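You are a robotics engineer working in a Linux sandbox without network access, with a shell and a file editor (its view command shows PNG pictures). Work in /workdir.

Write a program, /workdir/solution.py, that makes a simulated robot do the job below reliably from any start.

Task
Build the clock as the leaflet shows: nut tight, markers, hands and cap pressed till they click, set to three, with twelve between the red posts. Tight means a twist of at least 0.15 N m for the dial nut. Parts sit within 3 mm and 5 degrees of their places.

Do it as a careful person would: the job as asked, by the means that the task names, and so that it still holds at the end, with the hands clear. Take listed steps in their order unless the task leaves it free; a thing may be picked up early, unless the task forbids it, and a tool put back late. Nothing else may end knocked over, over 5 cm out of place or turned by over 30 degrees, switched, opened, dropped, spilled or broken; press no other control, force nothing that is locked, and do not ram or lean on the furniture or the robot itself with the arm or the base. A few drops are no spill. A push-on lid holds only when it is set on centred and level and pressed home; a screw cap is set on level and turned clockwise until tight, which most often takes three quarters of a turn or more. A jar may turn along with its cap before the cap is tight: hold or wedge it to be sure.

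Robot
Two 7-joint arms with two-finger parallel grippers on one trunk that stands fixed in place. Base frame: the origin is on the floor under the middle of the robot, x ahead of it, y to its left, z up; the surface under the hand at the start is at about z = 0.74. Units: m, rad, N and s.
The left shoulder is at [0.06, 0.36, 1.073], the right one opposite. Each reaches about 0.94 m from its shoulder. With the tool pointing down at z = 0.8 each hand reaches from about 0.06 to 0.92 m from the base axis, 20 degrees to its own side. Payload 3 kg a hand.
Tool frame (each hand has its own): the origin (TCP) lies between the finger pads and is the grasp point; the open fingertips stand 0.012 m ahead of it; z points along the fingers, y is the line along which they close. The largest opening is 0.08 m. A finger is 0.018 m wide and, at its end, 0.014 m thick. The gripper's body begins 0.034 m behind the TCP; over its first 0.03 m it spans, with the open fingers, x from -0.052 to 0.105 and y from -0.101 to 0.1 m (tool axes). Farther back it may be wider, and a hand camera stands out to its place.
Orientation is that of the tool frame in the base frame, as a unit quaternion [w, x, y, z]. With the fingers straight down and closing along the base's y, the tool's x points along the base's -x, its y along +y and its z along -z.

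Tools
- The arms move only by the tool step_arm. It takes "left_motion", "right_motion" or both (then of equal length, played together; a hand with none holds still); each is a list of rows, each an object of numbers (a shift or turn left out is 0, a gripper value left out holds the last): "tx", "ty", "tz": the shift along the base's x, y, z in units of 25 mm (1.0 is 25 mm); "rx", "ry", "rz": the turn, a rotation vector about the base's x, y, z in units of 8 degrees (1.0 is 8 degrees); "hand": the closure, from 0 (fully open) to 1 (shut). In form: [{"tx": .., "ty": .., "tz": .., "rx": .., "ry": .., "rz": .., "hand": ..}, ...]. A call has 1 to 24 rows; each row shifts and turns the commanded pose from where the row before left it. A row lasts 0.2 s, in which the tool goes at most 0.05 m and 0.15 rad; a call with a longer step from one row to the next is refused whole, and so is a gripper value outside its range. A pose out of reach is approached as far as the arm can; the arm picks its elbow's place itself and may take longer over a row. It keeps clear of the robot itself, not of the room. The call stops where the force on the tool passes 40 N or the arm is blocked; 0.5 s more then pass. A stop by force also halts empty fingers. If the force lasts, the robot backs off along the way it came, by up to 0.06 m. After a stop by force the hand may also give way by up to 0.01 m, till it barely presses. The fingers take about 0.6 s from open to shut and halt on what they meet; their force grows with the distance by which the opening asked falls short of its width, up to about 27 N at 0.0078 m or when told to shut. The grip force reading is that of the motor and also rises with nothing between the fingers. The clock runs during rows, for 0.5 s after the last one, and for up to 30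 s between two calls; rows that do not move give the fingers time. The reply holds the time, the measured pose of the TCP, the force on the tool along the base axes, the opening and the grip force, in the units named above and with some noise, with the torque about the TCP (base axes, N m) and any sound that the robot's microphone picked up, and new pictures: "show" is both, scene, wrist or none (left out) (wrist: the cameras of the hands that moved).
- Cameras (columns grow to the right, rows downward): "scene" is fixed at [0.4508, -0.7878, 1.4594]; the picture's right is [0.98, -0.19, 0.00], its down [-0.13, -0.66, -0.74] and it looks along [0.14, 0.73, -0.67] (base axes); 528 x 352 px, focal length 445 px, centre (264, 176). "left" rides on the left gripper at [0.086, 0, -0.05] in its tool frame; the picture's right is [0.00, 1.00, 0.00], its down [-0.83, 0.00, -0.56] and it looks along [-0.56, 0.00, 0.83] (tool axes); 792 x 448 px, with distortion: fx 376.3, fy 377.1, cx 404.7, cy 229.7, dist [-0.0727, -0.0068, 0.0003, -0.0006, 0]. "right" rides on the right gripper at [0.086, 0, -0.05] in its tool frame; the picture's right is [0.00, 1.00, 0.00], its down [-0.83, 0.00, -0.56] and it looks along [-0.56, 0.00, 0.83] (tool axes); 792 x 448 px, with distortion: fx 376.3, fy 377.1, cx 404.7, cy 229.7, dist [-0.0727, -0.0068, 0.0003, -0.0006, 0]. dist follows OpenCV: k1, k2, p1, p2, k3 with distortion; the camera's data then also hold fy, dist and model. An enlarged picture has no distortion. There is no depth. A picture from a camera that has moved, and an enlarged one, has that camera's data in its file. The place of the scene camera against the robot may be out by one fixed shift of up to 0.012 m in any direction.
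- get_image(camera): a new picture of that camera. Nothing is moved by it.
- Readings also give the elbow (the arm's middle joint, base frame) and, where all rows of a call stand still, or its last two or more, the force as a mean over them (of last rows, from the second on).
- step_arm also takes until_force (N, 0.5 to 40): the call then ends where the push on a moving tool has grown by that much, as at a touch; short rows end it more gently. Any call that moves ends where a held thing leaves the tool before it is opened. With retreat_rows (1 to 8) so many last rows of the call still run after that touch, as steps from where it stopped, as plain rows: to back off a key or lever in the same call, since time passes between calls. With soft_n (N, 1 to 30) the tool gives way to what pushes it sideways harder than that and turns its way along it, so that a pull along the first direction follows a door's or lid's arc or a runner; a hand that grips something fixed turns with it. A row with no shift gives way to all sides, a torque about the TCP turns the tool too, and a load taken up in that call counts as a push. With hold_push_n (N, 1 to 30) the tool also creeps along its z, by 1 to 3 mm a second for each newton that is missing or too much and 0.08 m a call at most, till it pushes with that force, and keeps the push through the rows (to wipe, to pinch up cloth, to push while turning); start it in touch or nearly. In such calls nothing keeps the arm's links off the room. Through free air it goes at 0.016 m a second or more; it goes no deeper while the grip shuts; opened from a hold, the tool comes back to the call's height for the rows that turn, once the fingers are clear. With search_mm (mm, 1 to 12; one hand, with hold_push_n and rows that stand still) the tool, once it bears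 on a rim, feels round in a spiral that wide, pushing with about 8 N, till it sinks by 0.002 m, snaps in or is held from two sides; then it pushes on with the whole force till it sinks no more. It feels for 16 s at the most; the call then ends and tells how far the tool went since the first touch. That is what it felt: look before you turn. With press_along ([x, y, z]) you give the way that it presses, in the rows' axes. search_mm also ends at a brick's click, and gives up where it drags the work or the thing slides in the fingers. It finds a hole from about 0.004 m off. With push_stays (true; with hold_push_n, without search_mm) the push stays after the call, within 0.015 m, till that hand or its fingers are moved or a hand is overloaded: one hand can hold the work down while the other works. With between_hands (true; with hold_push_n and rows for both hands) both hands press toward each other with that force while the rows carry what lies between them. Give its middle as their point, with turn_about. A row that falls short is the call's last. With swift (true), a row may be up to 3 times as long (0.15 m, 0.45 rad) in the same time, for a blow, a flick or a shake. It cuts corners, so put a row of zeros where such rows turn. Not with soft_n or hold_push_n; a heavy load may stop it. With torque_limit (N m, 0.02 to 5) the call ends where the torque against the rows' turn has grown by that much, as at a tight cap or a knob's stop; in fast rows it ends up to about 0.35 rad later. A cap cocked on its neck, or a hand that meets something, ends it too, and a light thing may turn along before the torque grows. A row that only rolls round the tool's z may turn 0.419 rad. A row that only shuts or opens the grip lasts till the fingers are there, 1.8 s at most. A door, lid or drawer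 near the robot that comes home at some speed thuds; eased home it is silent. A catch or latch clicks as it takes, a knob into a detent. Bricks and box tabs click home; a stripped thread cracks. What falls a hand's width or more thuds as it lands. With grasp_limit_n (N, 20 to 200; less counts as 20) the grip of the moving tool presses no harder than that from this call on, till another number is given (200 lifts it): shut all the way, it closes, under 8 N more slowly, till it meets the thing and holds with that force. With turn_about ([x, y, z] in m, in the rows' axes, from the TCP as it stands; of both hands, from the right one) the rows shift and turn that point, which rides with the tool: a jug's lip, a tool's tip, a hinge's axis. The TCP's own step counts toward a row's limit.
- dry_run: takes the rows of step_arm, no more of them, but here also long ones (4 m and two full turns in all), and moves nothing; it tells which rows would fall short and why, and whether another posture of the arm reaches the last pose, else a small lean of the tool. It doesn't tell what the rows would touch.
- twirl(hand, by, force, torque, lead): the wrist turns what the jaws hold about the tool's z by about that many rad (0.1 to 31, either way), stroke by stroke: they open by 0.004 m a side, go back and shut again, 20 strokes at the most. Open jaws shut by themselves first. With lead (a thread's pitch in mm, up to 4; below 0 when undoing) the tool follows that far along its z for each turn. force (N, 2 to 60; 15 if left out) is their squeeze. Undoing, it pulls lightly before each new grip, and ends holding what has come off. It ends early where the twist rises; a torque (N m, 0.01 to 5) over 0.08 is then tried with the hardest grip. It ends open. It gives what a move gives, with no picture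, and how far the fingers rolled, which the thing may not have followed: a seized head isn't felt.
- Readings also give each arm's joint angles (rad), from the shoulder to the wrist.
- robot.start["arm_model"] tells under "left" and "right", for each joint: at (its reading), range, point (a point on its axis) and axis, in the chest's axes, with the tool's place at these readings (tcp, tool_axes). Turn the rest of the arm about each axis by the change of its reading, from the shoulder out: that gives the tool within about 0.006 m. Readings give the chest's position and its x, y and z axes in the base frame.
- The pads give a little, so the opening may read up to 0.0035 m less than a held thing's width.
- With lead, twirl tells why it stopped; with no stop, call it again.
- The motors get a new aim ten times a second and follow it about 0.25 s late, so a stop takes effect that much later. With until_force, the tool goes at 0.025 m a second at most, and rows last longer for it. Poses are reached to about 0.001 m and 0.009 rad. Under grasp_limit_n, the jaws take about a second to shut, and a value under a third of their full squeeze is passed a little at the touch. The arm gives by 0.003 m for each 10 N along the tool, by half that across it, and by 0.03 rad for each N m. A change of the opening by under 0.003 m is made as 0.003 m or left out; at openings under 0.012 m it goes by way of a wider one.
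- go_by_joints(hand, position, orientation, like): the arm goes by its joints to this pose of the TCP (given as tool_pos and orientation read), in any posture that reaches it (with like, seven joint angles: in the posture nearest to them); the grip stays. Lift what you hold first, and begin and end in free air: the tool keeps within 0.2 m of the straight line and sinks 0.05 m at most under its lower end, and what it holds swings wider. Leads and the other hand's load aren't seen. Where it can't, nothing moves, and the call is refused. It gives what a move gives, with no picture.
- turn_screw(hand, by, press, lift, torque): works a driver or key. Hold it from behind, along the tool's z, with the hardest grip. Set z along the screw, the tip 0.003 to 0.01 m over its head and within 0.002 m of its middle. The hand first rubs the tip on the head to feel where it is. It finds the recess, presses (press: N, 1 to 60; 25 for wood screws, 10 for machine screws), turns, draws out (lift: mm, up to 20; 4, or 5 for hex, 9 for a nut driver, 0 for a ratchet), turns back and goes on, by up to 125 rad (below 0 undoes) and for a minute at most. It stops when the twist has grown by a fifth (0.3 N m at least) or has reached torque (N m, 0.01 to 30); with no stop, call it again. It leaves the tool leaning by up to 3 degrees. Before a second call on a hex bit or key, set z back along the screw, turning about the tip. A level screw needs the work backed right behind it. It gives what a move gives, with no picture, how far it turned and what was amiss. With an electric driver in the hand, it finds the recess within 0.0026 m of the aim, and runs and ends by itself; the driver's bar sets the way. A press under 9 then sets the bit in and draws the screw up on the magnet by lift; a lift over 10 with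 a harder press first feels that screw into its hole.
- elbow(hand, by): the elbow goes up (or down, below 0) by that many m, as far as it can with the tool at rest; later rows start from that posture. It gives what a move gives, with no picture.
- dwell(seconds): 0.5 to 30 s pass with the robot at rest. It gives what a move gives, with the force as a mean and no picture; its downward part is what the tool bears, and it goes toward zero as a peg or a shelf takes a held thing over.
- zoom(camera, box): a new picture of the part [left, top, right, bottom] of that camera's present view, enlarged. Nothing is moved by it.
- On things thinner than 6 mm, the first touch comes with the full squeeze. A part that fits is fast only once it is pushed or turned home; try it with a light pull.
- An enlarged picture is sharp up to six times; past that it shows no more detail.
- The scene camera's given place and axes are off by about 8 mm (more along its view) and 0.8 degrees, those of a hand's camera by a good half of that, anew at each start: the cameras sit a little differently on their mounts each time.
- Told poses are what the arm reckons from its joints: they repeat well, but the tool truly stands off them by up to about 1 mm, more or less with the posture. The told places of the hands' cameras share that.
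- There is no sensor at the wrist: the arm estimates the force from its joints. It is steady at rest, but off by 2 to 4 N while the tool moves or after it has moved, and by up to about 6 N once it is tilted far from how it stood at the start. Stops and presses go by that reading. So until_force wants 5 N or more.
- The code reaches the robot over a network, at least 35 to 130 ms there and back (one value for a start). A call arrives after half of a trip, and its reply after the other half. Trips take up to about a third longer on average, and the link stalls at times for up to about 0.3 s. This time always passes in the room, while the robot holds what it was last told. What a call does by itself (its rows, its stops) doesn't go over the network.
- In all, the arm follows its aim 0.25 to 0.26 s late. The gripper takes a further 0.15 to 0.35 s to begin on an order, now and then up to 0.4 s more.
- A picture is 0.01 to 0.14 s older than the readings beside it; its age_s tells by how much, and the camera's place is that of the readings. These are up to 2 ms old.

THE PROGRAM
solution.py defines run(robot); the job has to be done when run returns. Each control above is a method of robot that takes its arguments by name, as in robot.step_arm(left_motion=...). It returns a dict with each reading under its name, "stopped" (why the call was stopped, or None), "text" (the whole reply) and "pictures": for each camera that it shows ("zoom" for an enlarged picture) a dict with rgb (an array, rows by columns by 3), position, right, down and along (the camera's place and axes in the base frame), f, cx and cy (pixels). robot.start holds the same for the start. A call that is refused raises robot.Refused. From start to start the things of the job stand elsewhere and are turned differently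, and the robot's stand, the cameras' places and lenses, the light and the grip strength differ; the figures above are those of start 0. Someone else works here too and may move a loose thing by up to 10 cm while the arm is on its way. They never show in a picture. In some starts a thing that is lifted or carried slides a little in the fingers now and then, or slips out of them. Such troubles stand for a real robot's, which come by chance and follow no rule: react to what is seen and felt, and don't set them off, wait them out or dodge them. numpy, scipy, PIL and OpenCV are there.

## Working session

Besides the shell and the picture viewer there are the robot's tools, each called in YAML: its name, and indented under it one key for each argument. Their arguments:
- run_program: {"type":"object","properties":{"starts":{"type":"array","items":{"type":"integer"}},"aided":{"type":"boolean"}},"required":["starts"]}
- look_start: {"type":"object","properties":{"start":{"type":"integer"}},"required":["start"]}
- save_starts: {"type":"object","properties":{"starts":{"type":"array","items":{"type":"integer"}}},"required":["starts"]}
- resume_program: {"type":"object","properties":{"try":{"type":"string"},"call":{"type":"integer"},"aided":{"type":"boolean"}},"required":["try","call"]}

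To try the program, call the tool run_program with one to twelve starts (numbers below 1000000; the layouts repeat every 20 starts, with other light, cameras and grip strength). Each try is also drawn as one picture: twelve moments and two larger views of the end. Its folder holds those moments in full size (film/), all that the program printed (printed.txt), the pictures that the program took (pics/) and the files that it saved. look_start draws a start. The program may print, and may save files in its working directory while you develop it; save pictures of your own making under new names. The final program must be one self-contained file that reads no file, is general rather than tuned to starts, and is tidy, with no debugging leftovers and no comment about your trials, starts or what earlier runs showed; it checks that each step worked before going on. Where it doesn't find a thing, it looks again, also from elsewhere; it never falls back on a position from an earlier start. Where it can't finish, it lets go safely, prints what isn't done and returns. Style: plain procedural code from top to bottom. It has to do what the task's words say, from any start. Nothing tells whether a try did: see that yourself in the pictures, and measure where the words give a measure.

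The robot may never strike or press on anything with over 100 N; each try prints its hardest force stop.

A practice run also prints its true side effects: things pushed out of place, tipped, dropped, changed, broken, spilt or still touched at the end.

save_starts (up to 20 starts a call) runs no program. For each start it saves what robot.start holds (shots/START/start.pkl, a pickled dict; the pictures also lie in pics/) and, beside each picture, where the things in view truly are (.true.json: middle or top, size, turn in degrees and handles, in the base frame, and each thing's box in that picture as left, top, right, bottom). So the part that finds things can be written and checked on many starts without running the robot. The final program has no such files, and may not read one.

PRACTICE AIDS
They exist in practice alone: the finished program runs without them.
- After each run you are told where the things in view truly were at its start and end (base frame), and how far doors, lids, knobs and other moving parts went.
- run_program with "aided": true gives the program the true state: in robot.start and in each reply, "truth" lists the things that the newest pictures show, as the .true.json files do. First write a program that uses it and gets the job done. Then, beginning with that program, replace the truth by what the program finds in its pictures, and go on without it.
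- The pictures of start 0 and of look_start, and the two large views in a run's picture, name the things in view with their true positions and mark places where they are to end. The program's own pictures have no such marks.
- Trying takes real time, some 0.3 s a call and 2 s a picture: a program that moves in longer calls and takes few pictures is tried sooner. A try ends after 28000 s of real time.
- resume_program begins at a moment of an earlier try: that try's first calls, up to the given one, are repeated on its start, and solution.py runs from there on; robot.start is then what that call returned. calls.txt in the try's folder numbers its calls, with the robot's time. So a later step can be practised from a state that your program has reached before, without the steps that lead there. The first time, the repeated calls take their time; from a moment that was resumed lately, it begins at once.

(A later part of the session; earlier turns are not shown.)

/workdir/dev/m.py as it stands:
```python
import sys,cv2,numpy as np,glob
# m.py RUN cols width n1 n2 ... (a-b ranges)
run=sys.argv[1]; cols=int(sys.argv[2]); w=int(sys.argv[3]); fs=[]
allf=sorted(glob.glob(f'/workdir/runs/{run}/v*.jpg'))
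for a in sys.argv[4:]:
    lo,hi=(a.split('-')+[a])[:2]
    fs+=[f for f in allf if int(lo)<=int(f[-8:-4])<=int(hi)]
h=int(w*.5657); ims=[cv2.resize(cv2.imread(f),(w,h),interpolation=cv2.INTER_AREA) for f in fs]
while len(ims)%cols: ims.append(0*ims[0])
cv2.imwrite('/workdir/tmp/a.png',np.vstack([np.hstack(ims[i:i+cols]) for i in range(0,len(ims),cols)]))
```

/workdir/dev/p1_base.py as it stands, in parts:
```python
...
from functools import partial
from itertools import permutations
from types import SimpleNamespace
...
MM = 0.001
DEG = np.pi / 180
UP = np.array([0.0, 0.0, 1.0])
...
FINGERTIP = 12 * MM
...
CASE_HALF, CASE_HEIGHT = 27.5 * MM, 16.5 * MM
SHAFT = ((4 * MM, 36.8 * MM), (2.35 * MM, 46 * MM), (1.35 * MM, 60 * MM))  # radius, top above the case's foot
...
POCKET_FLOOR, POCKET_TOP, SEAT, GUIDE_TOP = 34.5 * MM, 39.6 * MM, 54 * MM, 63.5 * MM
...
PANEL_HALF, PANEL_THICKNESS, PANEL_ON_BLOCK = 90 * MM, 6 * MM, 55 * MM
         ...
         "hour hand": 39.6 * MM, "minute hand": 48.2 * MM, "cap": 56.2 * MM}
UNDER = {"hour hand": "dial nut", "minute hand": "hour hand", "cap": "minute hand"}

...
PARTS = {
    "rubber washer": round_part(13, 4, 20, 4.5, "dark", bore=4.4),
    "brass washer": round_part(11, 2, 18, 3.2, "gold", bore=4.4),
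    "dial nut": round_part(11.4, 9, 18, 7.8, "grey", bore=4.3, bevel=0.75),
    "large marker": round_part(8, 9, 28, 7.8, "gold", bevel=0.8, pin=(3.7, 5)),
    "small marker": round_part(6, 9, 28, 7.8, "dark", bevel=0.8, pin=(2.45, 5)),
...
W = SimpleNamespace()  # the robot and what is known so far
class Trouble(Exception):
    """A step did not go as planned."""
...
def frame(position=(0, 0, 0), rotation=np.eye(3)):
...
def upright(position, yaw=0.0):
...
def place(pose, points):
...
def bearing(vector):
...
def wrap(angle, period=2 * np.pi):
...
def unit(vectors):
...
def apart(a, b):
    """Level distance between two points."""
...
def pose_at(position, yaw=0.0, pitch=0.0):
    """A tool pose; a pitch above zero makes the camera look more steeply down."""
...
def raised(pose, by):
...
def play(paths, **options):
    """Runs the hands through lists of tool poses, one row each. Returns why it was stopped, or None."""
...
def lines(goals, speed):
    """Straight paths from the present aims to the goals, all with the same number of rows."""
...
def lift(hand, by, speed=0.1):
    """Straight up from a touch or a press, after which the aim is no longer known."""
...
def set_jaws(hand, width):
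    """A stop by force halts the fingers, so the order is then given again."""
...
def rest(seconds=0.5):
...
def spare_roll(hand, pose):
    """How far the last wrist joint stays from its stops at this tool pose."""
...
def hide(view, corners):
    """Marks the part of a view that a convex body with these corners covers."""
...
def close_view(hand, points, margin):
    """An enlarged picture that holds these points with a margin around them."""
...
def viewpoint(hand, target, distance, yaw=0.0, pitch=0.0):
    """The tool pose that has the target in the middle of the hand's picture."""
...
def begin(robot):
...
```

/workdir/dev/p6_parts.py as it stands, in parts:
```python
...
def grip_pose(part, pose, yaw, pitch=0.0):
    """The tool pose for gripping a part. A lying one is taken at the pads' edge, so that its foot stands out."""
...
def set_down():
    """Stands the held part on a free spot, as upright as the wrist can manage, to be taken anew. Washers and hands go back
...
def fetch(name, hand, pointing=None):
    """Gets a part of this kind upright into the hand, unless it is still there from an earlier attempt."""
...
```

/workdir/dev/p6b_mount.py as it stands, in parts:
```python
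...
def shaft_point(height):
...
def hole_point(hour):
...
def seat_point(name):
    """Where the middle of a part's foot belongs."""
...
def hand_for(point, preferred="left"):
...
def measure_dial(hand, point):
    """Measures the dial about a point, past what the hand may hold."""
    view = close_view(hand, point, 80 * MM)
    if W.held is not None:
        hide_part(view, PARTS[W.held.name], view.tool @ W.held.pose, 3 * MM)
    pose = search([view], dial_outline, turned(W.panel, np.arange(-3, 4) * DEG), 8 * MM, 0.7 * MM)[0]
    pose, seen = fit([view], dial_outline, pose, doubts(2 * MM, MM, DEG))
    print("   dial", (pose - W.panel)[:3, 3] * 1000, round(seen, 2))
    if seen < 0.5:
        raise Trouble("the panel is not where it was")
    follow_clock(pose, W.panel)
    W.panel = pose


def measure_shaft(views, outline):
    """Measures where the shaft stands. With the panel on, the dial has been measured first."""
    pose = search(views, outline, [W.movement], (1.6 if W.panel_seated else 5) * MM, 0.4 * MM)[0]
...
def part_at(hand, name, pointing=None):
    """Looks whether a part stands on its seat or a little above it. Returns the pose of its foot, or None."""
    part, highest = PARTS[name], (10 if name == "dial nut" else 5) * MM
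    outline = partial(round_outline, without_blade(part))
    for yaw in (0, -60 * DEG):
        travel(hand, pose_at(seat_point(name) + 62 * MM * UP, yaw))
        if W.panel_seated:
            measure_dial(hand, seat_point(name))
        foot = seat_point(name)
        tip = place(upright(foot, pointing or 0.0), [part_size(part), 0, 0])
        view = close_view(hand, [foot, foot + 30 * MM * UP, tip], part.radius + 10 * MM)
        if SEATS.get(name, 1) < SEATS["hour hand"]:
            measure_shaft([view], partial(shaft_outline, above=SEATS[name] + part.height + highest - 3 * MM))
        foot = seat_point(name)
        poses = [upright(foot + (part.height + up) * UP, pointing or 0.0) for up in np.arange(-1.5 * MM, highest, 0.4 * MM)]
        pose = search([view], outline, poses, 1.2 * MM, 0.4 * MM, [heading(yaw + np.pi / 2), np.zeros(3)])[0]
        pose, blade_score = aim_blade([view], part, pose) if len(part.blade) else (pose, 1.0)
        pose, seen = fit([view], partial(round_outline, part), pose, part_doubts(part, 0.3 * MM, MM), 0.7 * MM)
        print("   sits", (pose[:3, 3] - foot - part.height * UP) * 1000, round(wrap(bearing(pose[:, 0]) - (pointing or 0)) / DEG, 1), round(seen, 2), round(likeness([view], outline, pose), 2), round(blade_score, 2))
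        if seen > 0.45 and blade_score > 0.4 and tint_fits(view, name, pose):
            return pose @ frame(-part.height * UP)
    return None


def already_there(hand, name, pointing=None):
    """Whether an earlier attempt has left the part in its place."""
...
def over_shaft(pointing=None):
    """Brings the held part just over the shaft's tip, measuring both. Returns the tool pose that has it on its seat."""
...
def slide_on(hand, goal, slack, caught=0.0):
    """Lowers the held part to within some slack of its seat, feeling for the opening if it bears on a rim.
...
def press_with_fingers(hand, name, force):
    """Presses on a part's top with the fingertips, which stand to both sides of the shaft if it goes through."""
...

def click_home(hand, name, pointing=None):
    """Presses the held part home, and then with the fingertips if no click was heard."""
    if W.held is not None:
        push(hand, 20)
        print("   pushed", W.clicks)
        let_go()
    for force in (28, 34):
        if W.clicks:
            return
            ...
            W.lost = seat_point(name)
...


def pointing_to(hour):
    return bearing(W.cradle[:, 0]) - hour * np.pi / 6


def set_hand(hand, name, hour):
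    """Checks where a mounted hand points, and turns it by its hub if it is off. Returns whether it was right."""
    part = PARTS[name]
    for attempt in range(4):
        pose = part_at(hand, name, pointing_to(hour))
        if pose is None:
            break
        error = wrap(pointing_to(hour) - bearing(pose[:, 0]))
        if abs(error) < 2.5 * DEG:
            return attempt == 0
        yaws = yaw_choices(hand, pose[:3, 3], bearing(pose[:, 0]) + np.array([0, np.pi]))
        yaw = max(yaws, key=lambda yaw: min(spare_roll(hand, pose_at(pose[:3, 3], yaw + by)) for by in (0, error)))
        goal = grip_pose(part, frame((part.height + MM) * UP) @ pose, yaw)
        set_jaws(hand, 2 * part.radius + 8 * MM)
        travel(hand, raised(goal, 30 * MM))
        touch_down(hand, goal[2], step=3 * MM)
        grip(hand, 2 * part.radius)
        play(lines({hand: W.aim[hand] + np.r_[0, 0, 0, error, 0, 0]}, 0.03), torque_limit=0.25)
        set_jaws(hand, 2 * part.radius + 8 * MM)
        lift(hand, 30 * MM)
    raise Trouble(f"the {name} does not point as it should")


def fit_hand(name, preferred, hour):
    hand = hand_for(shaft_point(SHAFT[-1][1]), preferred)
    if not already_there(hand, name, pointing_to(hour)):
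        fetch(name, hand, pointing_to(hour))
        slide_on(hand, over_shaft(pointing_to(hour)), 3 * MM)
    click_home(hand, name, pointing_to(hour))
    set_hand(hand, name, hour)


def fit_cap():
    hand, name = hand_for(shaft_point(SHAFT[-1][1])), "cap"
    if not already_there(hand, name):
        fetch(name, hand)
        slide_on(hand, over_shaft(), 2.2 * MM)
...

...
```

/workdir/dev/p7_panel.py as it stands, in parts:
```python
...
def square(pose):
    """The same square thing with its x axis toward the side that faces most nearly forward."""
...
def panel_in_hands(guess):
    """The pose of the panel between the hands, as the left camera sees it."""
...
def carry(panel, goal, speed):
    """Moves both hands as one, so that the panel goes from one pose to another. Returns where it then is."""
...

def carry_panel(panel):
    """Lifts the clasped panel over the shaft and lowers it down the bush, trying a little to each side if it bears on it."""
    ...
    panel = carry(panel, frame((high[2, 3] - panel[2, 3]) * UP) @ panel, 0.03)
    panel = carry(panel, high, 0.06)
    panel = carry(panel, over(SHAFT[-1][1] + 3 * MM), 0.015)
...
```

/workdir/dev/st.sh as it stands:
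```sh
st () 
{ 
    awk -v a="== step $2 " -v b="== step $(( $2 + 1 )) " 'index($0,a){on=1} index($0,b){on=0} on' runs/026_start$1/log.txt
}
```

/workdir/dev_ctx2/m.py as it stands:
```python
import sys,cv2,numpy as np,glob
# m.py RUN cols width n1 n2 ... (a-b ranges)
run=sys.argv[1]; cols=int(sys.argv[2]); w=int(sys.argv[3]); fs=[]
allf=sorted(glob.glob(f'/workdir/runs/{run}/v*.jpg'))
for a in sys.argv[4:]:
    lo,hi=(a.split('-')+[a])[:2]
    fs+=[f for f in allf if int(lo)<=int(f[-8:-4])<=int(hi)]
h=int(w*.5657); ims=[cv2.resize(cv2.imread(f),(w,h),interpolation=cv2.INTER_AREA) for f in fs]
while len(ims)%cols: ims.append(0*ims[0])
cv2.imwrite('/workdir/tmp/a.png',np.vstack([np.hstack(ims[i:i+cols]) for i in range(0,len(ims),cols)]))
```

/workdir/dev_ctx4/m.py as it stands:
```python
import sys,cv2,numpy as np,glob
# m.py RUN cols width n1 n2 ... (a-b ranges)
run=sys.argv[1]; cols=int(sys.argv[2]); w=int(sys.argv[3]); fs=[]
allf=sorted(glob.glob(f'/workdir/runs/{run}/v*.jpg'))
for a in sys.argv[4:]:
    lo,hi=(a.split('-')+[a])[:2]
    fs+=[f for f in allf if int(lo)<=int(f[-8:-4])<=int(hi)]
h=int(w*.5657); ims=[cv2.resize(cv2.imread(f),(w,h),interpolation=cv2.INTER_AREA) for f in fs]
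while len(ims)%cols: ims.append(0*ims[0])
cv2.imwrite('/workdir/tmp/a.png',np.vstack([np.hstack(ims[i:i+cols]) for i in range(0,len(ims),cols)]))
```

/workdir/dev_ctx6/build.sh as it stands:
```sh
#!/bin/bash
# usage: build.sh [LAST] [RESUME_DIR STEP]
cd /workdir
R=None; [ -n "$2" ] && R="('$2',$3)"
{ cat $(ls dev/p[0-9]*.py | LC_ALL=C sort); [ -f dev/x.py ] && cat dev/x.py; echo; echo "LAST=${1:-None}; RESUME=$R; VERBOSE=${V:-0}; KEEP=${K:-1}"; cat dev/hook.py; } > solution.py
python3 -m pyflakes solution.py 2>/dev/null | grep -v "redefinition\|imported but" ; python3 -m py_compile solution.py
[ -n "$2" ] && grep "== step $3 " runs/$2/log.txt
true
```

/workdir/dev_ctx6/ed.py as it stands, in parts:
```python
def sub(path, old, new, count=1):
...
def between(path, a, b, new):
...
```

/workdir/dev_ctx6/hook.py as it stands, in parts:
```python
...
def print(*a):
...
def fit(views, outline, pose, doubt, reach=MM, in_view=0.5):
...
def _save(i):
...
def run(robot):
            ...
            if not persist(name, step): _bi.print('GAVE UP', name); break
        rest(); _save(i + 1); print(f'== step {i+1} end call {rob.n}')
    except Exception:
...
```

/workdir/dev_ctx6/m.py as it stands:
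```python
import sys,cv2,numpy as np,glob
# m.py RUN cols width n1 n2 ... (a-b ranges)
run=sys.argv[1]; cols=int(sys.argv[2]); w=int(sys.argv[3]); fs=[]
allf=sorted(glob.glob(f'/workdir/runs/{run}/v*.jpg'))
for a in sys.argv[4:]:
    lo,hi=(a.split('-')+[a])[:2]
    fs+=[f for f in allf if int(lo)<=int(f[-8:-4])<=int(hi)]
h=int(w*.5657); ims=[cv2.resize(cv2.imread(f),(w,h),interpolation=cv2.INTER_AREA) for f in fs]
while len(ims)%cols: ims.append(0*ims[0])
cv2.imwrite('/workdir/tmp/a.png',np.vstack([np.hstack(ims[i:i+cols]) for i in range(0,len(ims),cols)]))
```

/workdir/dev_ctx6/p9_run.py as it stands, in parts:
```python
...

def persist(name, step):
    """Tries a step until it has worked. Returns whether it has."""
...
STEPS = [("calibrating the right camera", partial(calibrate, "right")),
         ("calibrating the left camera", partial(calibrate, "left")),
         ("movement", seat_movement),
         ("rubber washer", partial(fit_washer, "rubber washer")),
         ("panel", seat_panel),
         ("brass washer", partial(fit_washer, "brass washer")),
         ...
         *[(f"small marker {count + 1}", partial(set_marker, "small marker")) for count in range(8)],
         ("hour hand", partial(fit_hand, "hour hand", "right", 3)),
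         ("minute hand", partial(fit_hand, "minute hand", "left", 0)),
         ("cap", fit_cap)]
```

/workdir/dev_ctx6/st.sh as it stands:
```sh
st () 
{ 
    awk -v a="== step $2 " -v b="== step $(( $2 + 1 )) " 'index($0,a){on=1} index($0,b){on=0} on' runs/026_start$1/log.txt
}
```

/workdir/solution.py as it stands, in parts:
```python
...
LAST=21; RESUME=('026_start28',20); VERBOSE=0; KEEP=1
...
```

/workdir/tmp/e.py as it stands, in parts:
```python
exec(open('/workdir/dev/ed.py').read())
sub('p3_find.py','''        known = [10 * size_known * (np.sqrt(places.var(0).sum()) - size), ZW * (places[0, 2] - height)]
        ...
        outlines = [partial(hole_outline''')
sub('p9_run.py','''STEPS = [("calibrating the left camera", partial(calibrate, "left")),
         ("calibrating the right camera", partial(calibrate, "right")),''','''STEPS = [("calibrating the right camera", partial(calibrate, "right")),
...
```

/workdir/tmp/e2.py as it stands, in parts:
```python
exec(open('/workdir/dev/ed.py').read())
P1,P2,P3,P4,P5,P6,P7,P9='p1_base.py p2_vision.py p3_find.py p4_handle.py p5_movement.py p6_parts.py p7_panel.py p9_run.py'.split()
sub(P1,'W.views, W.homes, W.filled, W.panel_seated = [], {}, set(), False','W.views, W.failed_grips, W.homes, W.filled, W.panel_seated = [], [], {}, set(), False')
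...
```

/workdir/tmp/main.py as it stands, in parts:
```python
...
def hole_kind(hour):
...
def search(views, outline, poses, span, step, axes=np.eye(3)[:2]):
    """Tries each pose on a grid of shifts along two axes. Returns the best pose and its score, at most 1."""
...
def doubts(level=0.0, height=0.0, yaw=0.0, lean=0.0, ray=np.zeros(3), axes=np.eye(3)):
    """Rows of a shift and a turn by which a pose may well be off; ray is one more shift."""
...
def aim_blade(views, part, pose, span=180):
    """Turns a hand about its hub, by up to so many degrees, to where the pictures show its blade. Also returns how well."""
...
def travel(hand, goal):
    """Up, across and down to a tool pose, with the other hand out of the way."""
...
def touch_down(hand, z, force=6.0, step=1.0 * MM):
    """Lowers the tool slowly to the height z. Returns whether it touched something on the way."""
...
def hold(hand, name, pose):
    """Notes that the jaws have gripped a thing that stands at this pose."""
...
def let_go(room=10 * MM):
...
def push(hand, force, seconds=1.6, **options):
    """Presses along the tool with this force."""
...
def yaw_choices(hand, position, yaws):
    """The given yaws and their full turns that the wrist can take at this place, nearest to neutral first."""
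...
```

resume_program:
  try: "026_start28"
  call: 726

```text
start 28: the program ran to its end; ended at 1150 s after 79 calls; force stops 0; side effects: none; picture: runs/028_start28/film.png
truly, at the start (base frame, m): clock cradle middle [0.593, -0.129, 0.772], turned -72.0 degrees; clock movement middle [0.516, -0.388, 0.779], turned 1.0 degrees; rubber washer middle [0.66, 0.214, 0.758], turned -90.0 degrees; poured panel middle [0.695, -0.4, 0.792], turned -83.0 degrees; brass washer middle [0.66, 0.16, 0.757], turned -90.0 degrees; dial nut middle [0.648, 0.094, 0.753], turned 11.0 degrees; large marker middle [0.505, 0.214, 0.761], turned -90.0 degrees; small marker middle [0.549, 0.214, 0.761], turned -90.0 degrees; small marker middle [0.549, 0.168, 0.761], turned -90.0 degrees; large marker middle [0.505, 0.168, 0.761], turned -90.0 degrees; small marker middle [0.549, 0.122, 0.761], turned -90.0 degrees; small marker middle [0.549, 0.076, 0.761], turned -90.0 degrees; large marker middle [0.505, 0.122, 0.761], turned -90.0 degrees; small marker middle [0.593, 0.214, 0.761], turned -90.0 degrees; small marker middle [0.593, 0.168, 0.761], turned -90.0 degrees; large marker middle [0.505, 0.076, 0.761], turned -90.0 degrees
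truly, at the end (base frame, m): clock cradle middle [0.593, -0.129, 0.772], turned -72.0 degrees; clock movement middle [0.603, -0.125, 0.804], turned -72.0 degrees; rubber washer middle [0.594, -0.128, 0.792], turned -93.0 degrees; poured panel middle [0.594, -0.128, 0.797], turned -73.0 degrees; brass washer middle [0.594, -0.128, 0.801], turned -94.0 degrees; dial nut middle [0.594, -0.128, 0.807], turned -55.0 degrees; large marker middle [0.616, -0.198, 0.802], turned -90.0 degrees; small marker middle [0.665, -0.144, 0.802], turned -90.0 degrees; small marker middle [0.578, -0.2, 0.802], turned -89.0 degrees; large marker middle [0.663, -0.106, 0.802], turned -90.0 degrees; small marker middle [0.643, -0.075, 0.802], turned -90.0 degrees; small marker middle [0.647, -0.178, 0.802], turned -105.0 degrees; large marker middle [0.524, -0.15, 0.802], turned -91.0 degrees; small marker middle [0.544, -0.182, 0.802], turned -90.0 degrees; small marker middle [0.61, -0.057, 0.802], turned -90.0 degrees; large marker middle [0.572, -0.059, 0.802], turned -90.0 degrees
```

```bash
cd /workdir; cut -c1-170 runs/028_start28/log.txt | grep -v "step_arm [0-9]*  [lr] " | tail -42
```

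```text
  #743 t1086 go_by_joints 0 [ 0.71  0.8   0.03  1.37 -0.03  0.97 -1.  ] l [ 606.  -131.5  879.5] F[-2. -1. -1.] w13.2 
   dial [ 1.22 -0.24  0.64] 0.96
   held -0.61 [-0.49  0.2   4.9 ] 0.3 0.88
   held -0.56 [-0.46  0.22  4.9 ] 0.3 0.88
   shaft [ 0.02 -0.16  0.22] 0.94 0.62
  #752 t1094 step_arm 12 {'until_force': 6.0} l [ 594.9 -130.2  847.1] F[-0. -0. -0.] w13.2 stopped in row 6 (left hand): the force on the tool changed by as much as was 
   down [ 0.13 -0.84 12.14]
  #753 t1098 step_arm 8 {'hold_push_n': 8, 'search_mm': 2.5} l [ 593.7 -129.5  835.2] F[-0. -1.  1.] w13.2 the left tool went since the first touch: [-0.0011, 0.0008, -0.
   down [-1.07 -0.14  0.24]
   down [-1.07 -0.14  0.24]
  #754 t1100 step_arm 8 {'hold_push_n': 20} l [ 593.9 -129.6  833.8] F[-8.  6. 21.] w13.4 
   pushed 0
  #755 t1102 step_arm 1{'hand': 0.7075}  l [ 593.9 -129.6  834. ] F[ 0. -2.  0.] w23.2 
  #759 t1108 go_by_joints 0 [ 0.74  0.75 -0.01  1.44  0.    0.95  0.74] l [ 594.9 -129.5  883.9] F[ 0. -1.  0.] w23.2 
   dial [ 0.26  1.14 -0.18] 0.96
   sits [0.02 0.02 2.3 ] 14.5 0.56 0.67 0.88
  #763 t1111 step_arm 1{'hand': 0.925}  l [ 594.6 -129.8  883.9] F[-0. -1.  0.] w6.4 
  #765 t1115 step_arm 12 {'until_force': 6.0} l [ 595.  -128.8  843.7] F[-0. -1.  1.] w6.4 stopped in row 11 (left hand): the force on the tool changed by as much as was 
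  #766 t1117 step_arm 8 {'hold_push_n': 28} l [ 595.2 -129.2  842.6] F[-9.  6. 27.] w6.7 heard: snap
   top press [ 0.47 -0.57  0.54] 1
   dial [-0.45  0.14  0.15] 0.96
   sits [ 0.05 -0.11  0.29] 12.6 0.67 0.67 0.97
  #772 t1122 step_arm 1{'hand': 0.7250000000000001}  l [ 594.5 -128.5  884.8] F[-1.  0. -1.] w22.4 
  #775 t1127 step_arm 11 {'until_force': 6.0} l [ 594.2 -128.3  837.3] F[-0.  0.  0.] w22.4 
  #776 t1128 step_arm 1{'hand': 1.0}  l [ 594.2 -128.3  837.3] F[-0.  0.  0.] w12.9 
torque [ 0.02 -0.09 -0.09] -5.947878147942948
blade 12.620492259722202 0.7576349368342494
torque [ 0.06  0.   -0.06] -11.883760249822455
blade 12.620492259722202 0.7534876966723175
torque [-0.21 -0.17 -0.1 ] -18.02538404243126
blade 97.62049225972221 0.45031856233869777
torque [-0.13 -0.24  0.02] -23.764585843471423
blade 96.62049225972221 0.3911690597217291
  #789 t1138 step_arm 1{'hand': 0.7250000000000001}  l [ 594.4 -128.3  837.3] F[-1.  0. -0.] w22.1 
   dial [-0.01  0.39 -0.03] 0.96
   sits [ 0.04 -0.17  0.3 ] 12.6 0.71 0.67 0.93
   dial [-0.01 -0.03 -0.  ] 0.97
   sits [ 0.12 -0.07 -1.16] 1.8 0.42 0.18 0.97
  #800 t1146 go_by_joints 0 [ 0.73  0.76  0.01  1.44 -0.01  0.95 -0.3 ] l [ 594.8 -128.3  879.9] F[-1.  0.  0.] w22.1 
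   dial [ 0.    0.07 -0.1 ] 0.97
   sits [ 0.11 -0.16 -0.59] 0.3 0.42 0.08 0.77
== step 21 end call 805
```

```bash
cd /workdir; . dev/st.sh; st 28 4 | grep -B1 "carried" | grep -o "^  #[0-9]*" | tr '\n' ' '; ls runs/026_start28 | grep "v0[12].*jpg" | tr '\n' ' ' | cut -c1-600
```

```text
  #164   #191   #195   #198   #201   #204   #207   #210 v0104.jpg v0107.jpg v0119.jpg v0122.jpg v0130.jpg v0134.jpg v0138.jpg v0145.jpg v0156.jpg v0166.jpg v0190.jpg v0193.jpg v0197.jpg v0200.jpg v0203.jpg v0206.jpg v0209.jpg v0212.jpg v0224.jpg v0231.jpg v0237.jpg v0243.jpg v0247.jpg v0250.jpg v0262.jpg v0265.jpg v0273.jpg v0274.jpg v0282.jpg v0285.jpg v0295.jpg v0298.jpg 
```

```bash
cd /workdir; python3 dev/m.py 026_start28 3 600 166 193-203 212
```

```text
(no output)
```

View /workdir/tmp/a.png

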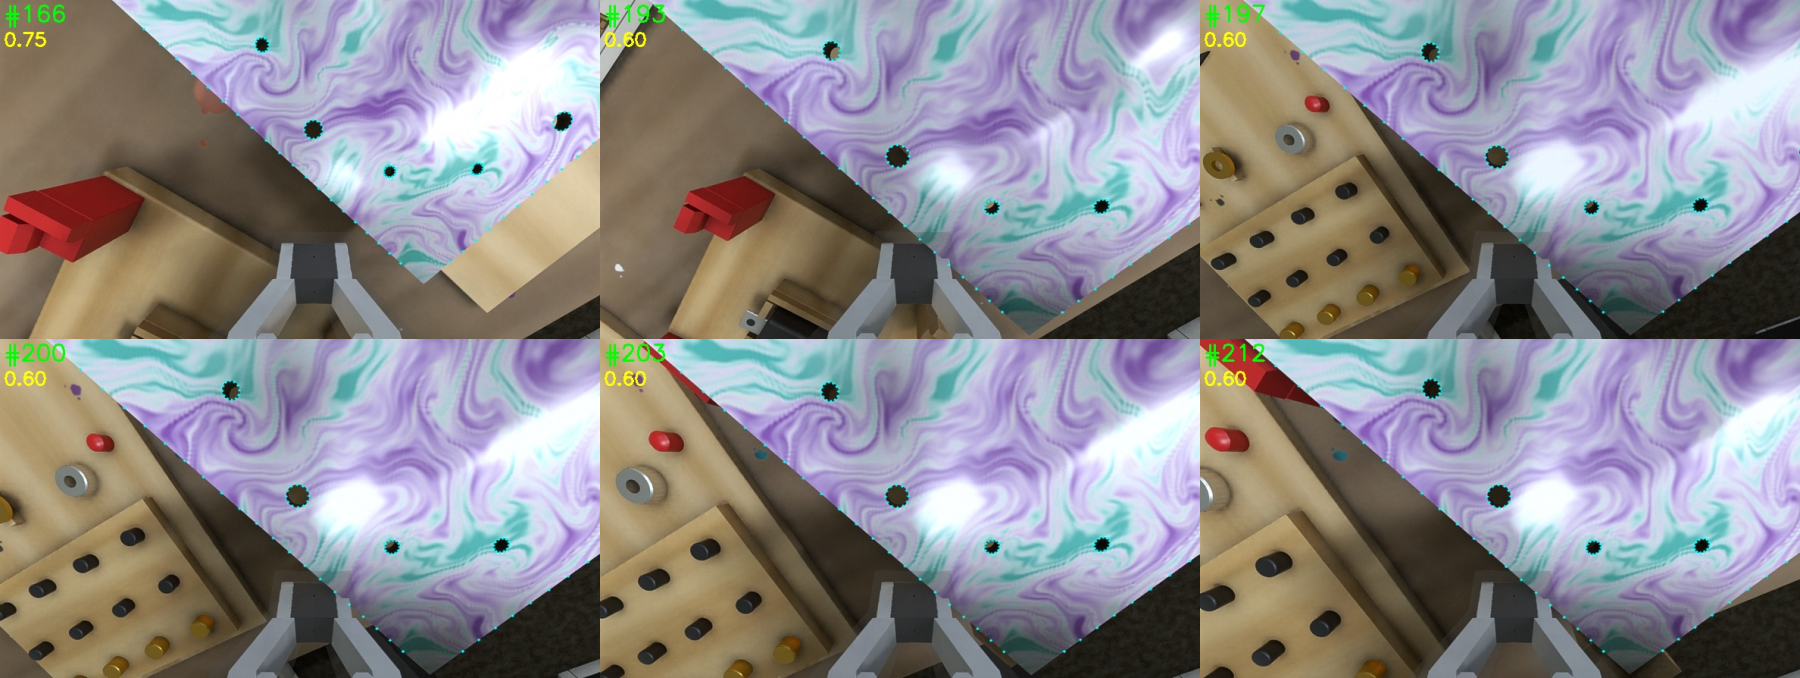

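```bash
cd /workdir; rm dev/x.py; python3 - <<'E'
exec(open('dev/ed.py').read())
between('p7_panel.py','def carry_panel(','    panel = carry(panel, high, 0.06)','''def cradle_stayed(panel):
    """Whether the left camera, past the carried panel, sees the cradle where it was."""
    view = close_view("left", place(W.cradle, [(x, y, SEAT) for x in (-0.1, 0.1) for y in (-0.1, 0.1)]), 10 * MM)
    hide(view, place(panel, [(x, y, z) for x in (-0.093, 0.093) for y in (-0.093, 0.093) for z in (0, -PANEL_THICKNESS)]))
    cradle, cradle_score = search([view], cradle_outline, [W.cradle], 8 * MM, MM)
    movement, movement_score = search([view], movement_outline, [W.movement], 8 * MM, MM)
    print("   stayed", (cradle - W.cradle)[:3, 3] * 1000, round(cradle_score, 2), (movement - W.movement)[:3, 3] * 1000, round(movement_score, 2))
    return any(score > 0.25 and apart(pose[:3, 3], former[:3, 3]) < 3.5 * MM
               for score, pose, former in ((cradle_score, cradle, W.cradle), (movement_score, movement, W.movement)))


def carry_panel(panel):
    """Lifts the clasped panel over the shaft and lowers it down the bush, trying a little to each side if it bears on it.
    If the cradle has been moved meanwhile, the panel goes back onto its block."""
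    def over(height, aside=np.zeros(3)):
        return upright(shaft_point(height + PANEL_THICKNESS) + aside, bearing(square(W.cradle)[:, 0]))

    home, high, bush = panel_in_hands(panel), over(SHAFT[-1][1] + 15 * MM), SHAFT[0][1]
    lifted = frame((high[2, 3] - home[2, 3]) * UP) @ home
    panel = carry(home, lifted, 0.03)
    panel = carry(panel, frame(0.17 * unit((lifted - high)[:3, 3])) @ high, 0.06)
    if not cradle_stayed(panel):
        carry(carry(panel, lifted, 0.06), frame(-2 * MM * UP) @ home, 0.02)
        raise Trouble("the cradle is not where it was")
''')
between('p6b_mount.py','def click_home(','def fit_hand(','''def pointing_to(hour):
    return bearing(W.cradle[:, 0]) - hour * np.pi / 6


def turn_hand(hand, name, foot, angle):
    """Turns a hand by its hub while it is still loose on the shaft; once it has clicked it is fast."""
    part = PARTS[name]
    yaws = yaw_choices(hand, foot[:3, 3], bearing(foot[:, 0]) + np.array([0, np.pi]))
    yaw = max(yaws, key=lambda yaw: min(spare_roll(hand, pose_at(foot[:3, 3], yaw + by)) for by in (0, angle)))
    goal = grip_pose(part, frame((part.height + MM) * UP) @ foot, yaw)
    set_jaws(hand, 2 * part.radius + 8 * MM)
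    travel(hand, raised(goal, 30 * MM))
    touch_down(hand, goal[2], step=3 * MM)
    set_jaws(hand, 0)
    play(lines({hand: W.aim[hand] + np.r_[0, 0, 0, angle, 0, 0]}, 0.03), torque_limit=0.25)
    set_jaws(hand, 2 * part.radius + 8 * MM)
    lift(hand, 30 * MM)


def click_home(hand, name, pointing=None):
    """Presses the held part home, and then with the fingertips if no click was heard."""
    if W.held is not None:
        push(hand, 20)
        print("   pushed", W.clicks)
        let_go()
    for force in (28, 30, 34):
        if W.clicks:
            return
        foot = part_at(hand, name, pointing)
        if foot is None:
            W.lost = seat_point(name)
            raise Trouble(f"the {name} is not in its place")
        error = 0.0 if pointing is None else wrap(pointing - bearing(foot[:, 0]))
        if abs(error) > (3 + W.attempt) * DEG:
            turn_hand(hand, name, foot, error)
        else:
            press_with_fingers(hand, name, force)
    if not W.clicks:
        raise Trouble(f"the {name} does not click")


''')
between('p6b_mount.py','def fit_hand(','def fit_cap(','''def fit_hand(name, preferred):
    hand, pointing = hand_for(shaft_point(SHAFT[-1][1]), preferred), pointing_to(HOURS[name])
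    if not already_there(hand, name, pointing):
        fetch(name, hand, pointing)
        slide_on(hand, over_shaft(pointing), 3 * MM)
    click_home(hand, name, pointing_to(HOURS[name]))


''')
sub('p1_base.py','UNDER = {','HOURS = {"hour hand": 3, "minute hand": 12}\nUNDER = {')
sub('p6b_mount.py','blade_score > 0.4','blade_score > 0.55')
sub('p9_run.py','partial(fit_hand, "hour hand", "right", 3)','partial(fit_hand, "hour hand", "right")')
sub('p9_run.py','partial(fit_hand, "minute hand", "left", 0)','partial(fit_hand, "minute hand", "left")')
sub('p9_run.py','''         ("cap", fit_cap)]''','''         ("cap", fit_cap),
         ("last look at the clock", inspect_clock)]


def stand_back():
    """Sets down what a hand may still hold, and takes both hands away from the clock."""
    def free_hand():
        if W.held is not None and W.held.name == "movement":
            touch_down(W.held.hand, W.table + FINGERTIP + CASE_HEIGHT, step=4 * MM)
            let_go()
        elif W.held is not None:
            set_down()

    for action in (free_hand, free_hand, partial(park, "left"), partial(park, "right")):
        try:
            action()
        except (Trouble, W.robot.Refused) as trouble:
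            print(f"While standing back: {trouble}")


def run(robot):
    begin(robot)
    undone = [name for name, _ in dropwhile(lambda step: persist(*step), STEPS)]
    stand_back()
    print("Not done: " + ", ".join(undone) if undone else "The clock is built and set to three.")
''')
sub('p1_base.py','import permutations','import dropwhile, permutations')
sub('p9_run.py','''def persist(''','''def inspect_clock():
    """Checks from above that the markers and the cap are in their places and that the hands show three o'clock."""
    hand, amiss = hand_for(shaft_point(SHAFT[-1][1])), []
    travel(hand, viewpoint(hand, W.panel[:3, 3], 0.25, (0, 40, -40)[W.attempt % 3] * DEG, 15 * DEG))
    view = measure_dial(hand, W.panel[:3, 3])
    for name, foot in [(hole_kind(hour), hole_point(hour)) for hour in range(12)] + [("cap", seat_point("cap"))]:
        part = PARTS[name]
        score = search([view], partial(round_outline, part), [upright(foot + part.height * UP)], 2 * MM, 0.5 * MM)[1]
        print("   final", name, round(score, 2))
        amiss += [f"a {name} is not in its place"] * int(score < 0.35)
    for name, hour in HOURS.items():
        part = PARTS[name]
        pose = aim_blade([view], part, upright(seat_point(name) + part.height * UP, pointing_to(hour)), 45)[0]
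        pose, seen = fit([view], partial(blade_outline, part), pose, doubts(MM, yaw=3 * DEG))
        error = wrap(bearing(pose[:, 0]) - pointing_to(hour))
        print(f"The {name} is {abs(error) / DEG:.1f} degrees off {hour}.", round(seen, 2))
        amiss += [f"the {name} does not point to {hour}"] * int(seen < 0.4 or abs(error) > 5 * DEG)
    if amiss:
        raise Trouble(", ".join(amiss))


def persist(''')
sub('p6b_mount.py','''    """Measures the dial about a point, past what the hand may hold."""
    view = close_view(hand, point, 80 * MM)''','''    """Measures the dial about a point, past what the hand may hold. Returns the picture."""
    view = close_view(hand, point, 85 * MM)''')
sub('p6b_mount.py','''    W.panel = pose


def measure_shaft''','''    W.panel = pose
    return view


def measure_shaft''')
sub('hook.py',"        rest(); _save(i + 1)","        if LAST is None: stand_back()\n        rest(); _save(i + 1)")
E
dev/build.sh; rm -rf runs/0[01][0-9]_start*/pics runs/02[0-5]_start*/pics; df -h . | tail -1
```

```text
/dev/vda        252G   14G   68G  17% /
```

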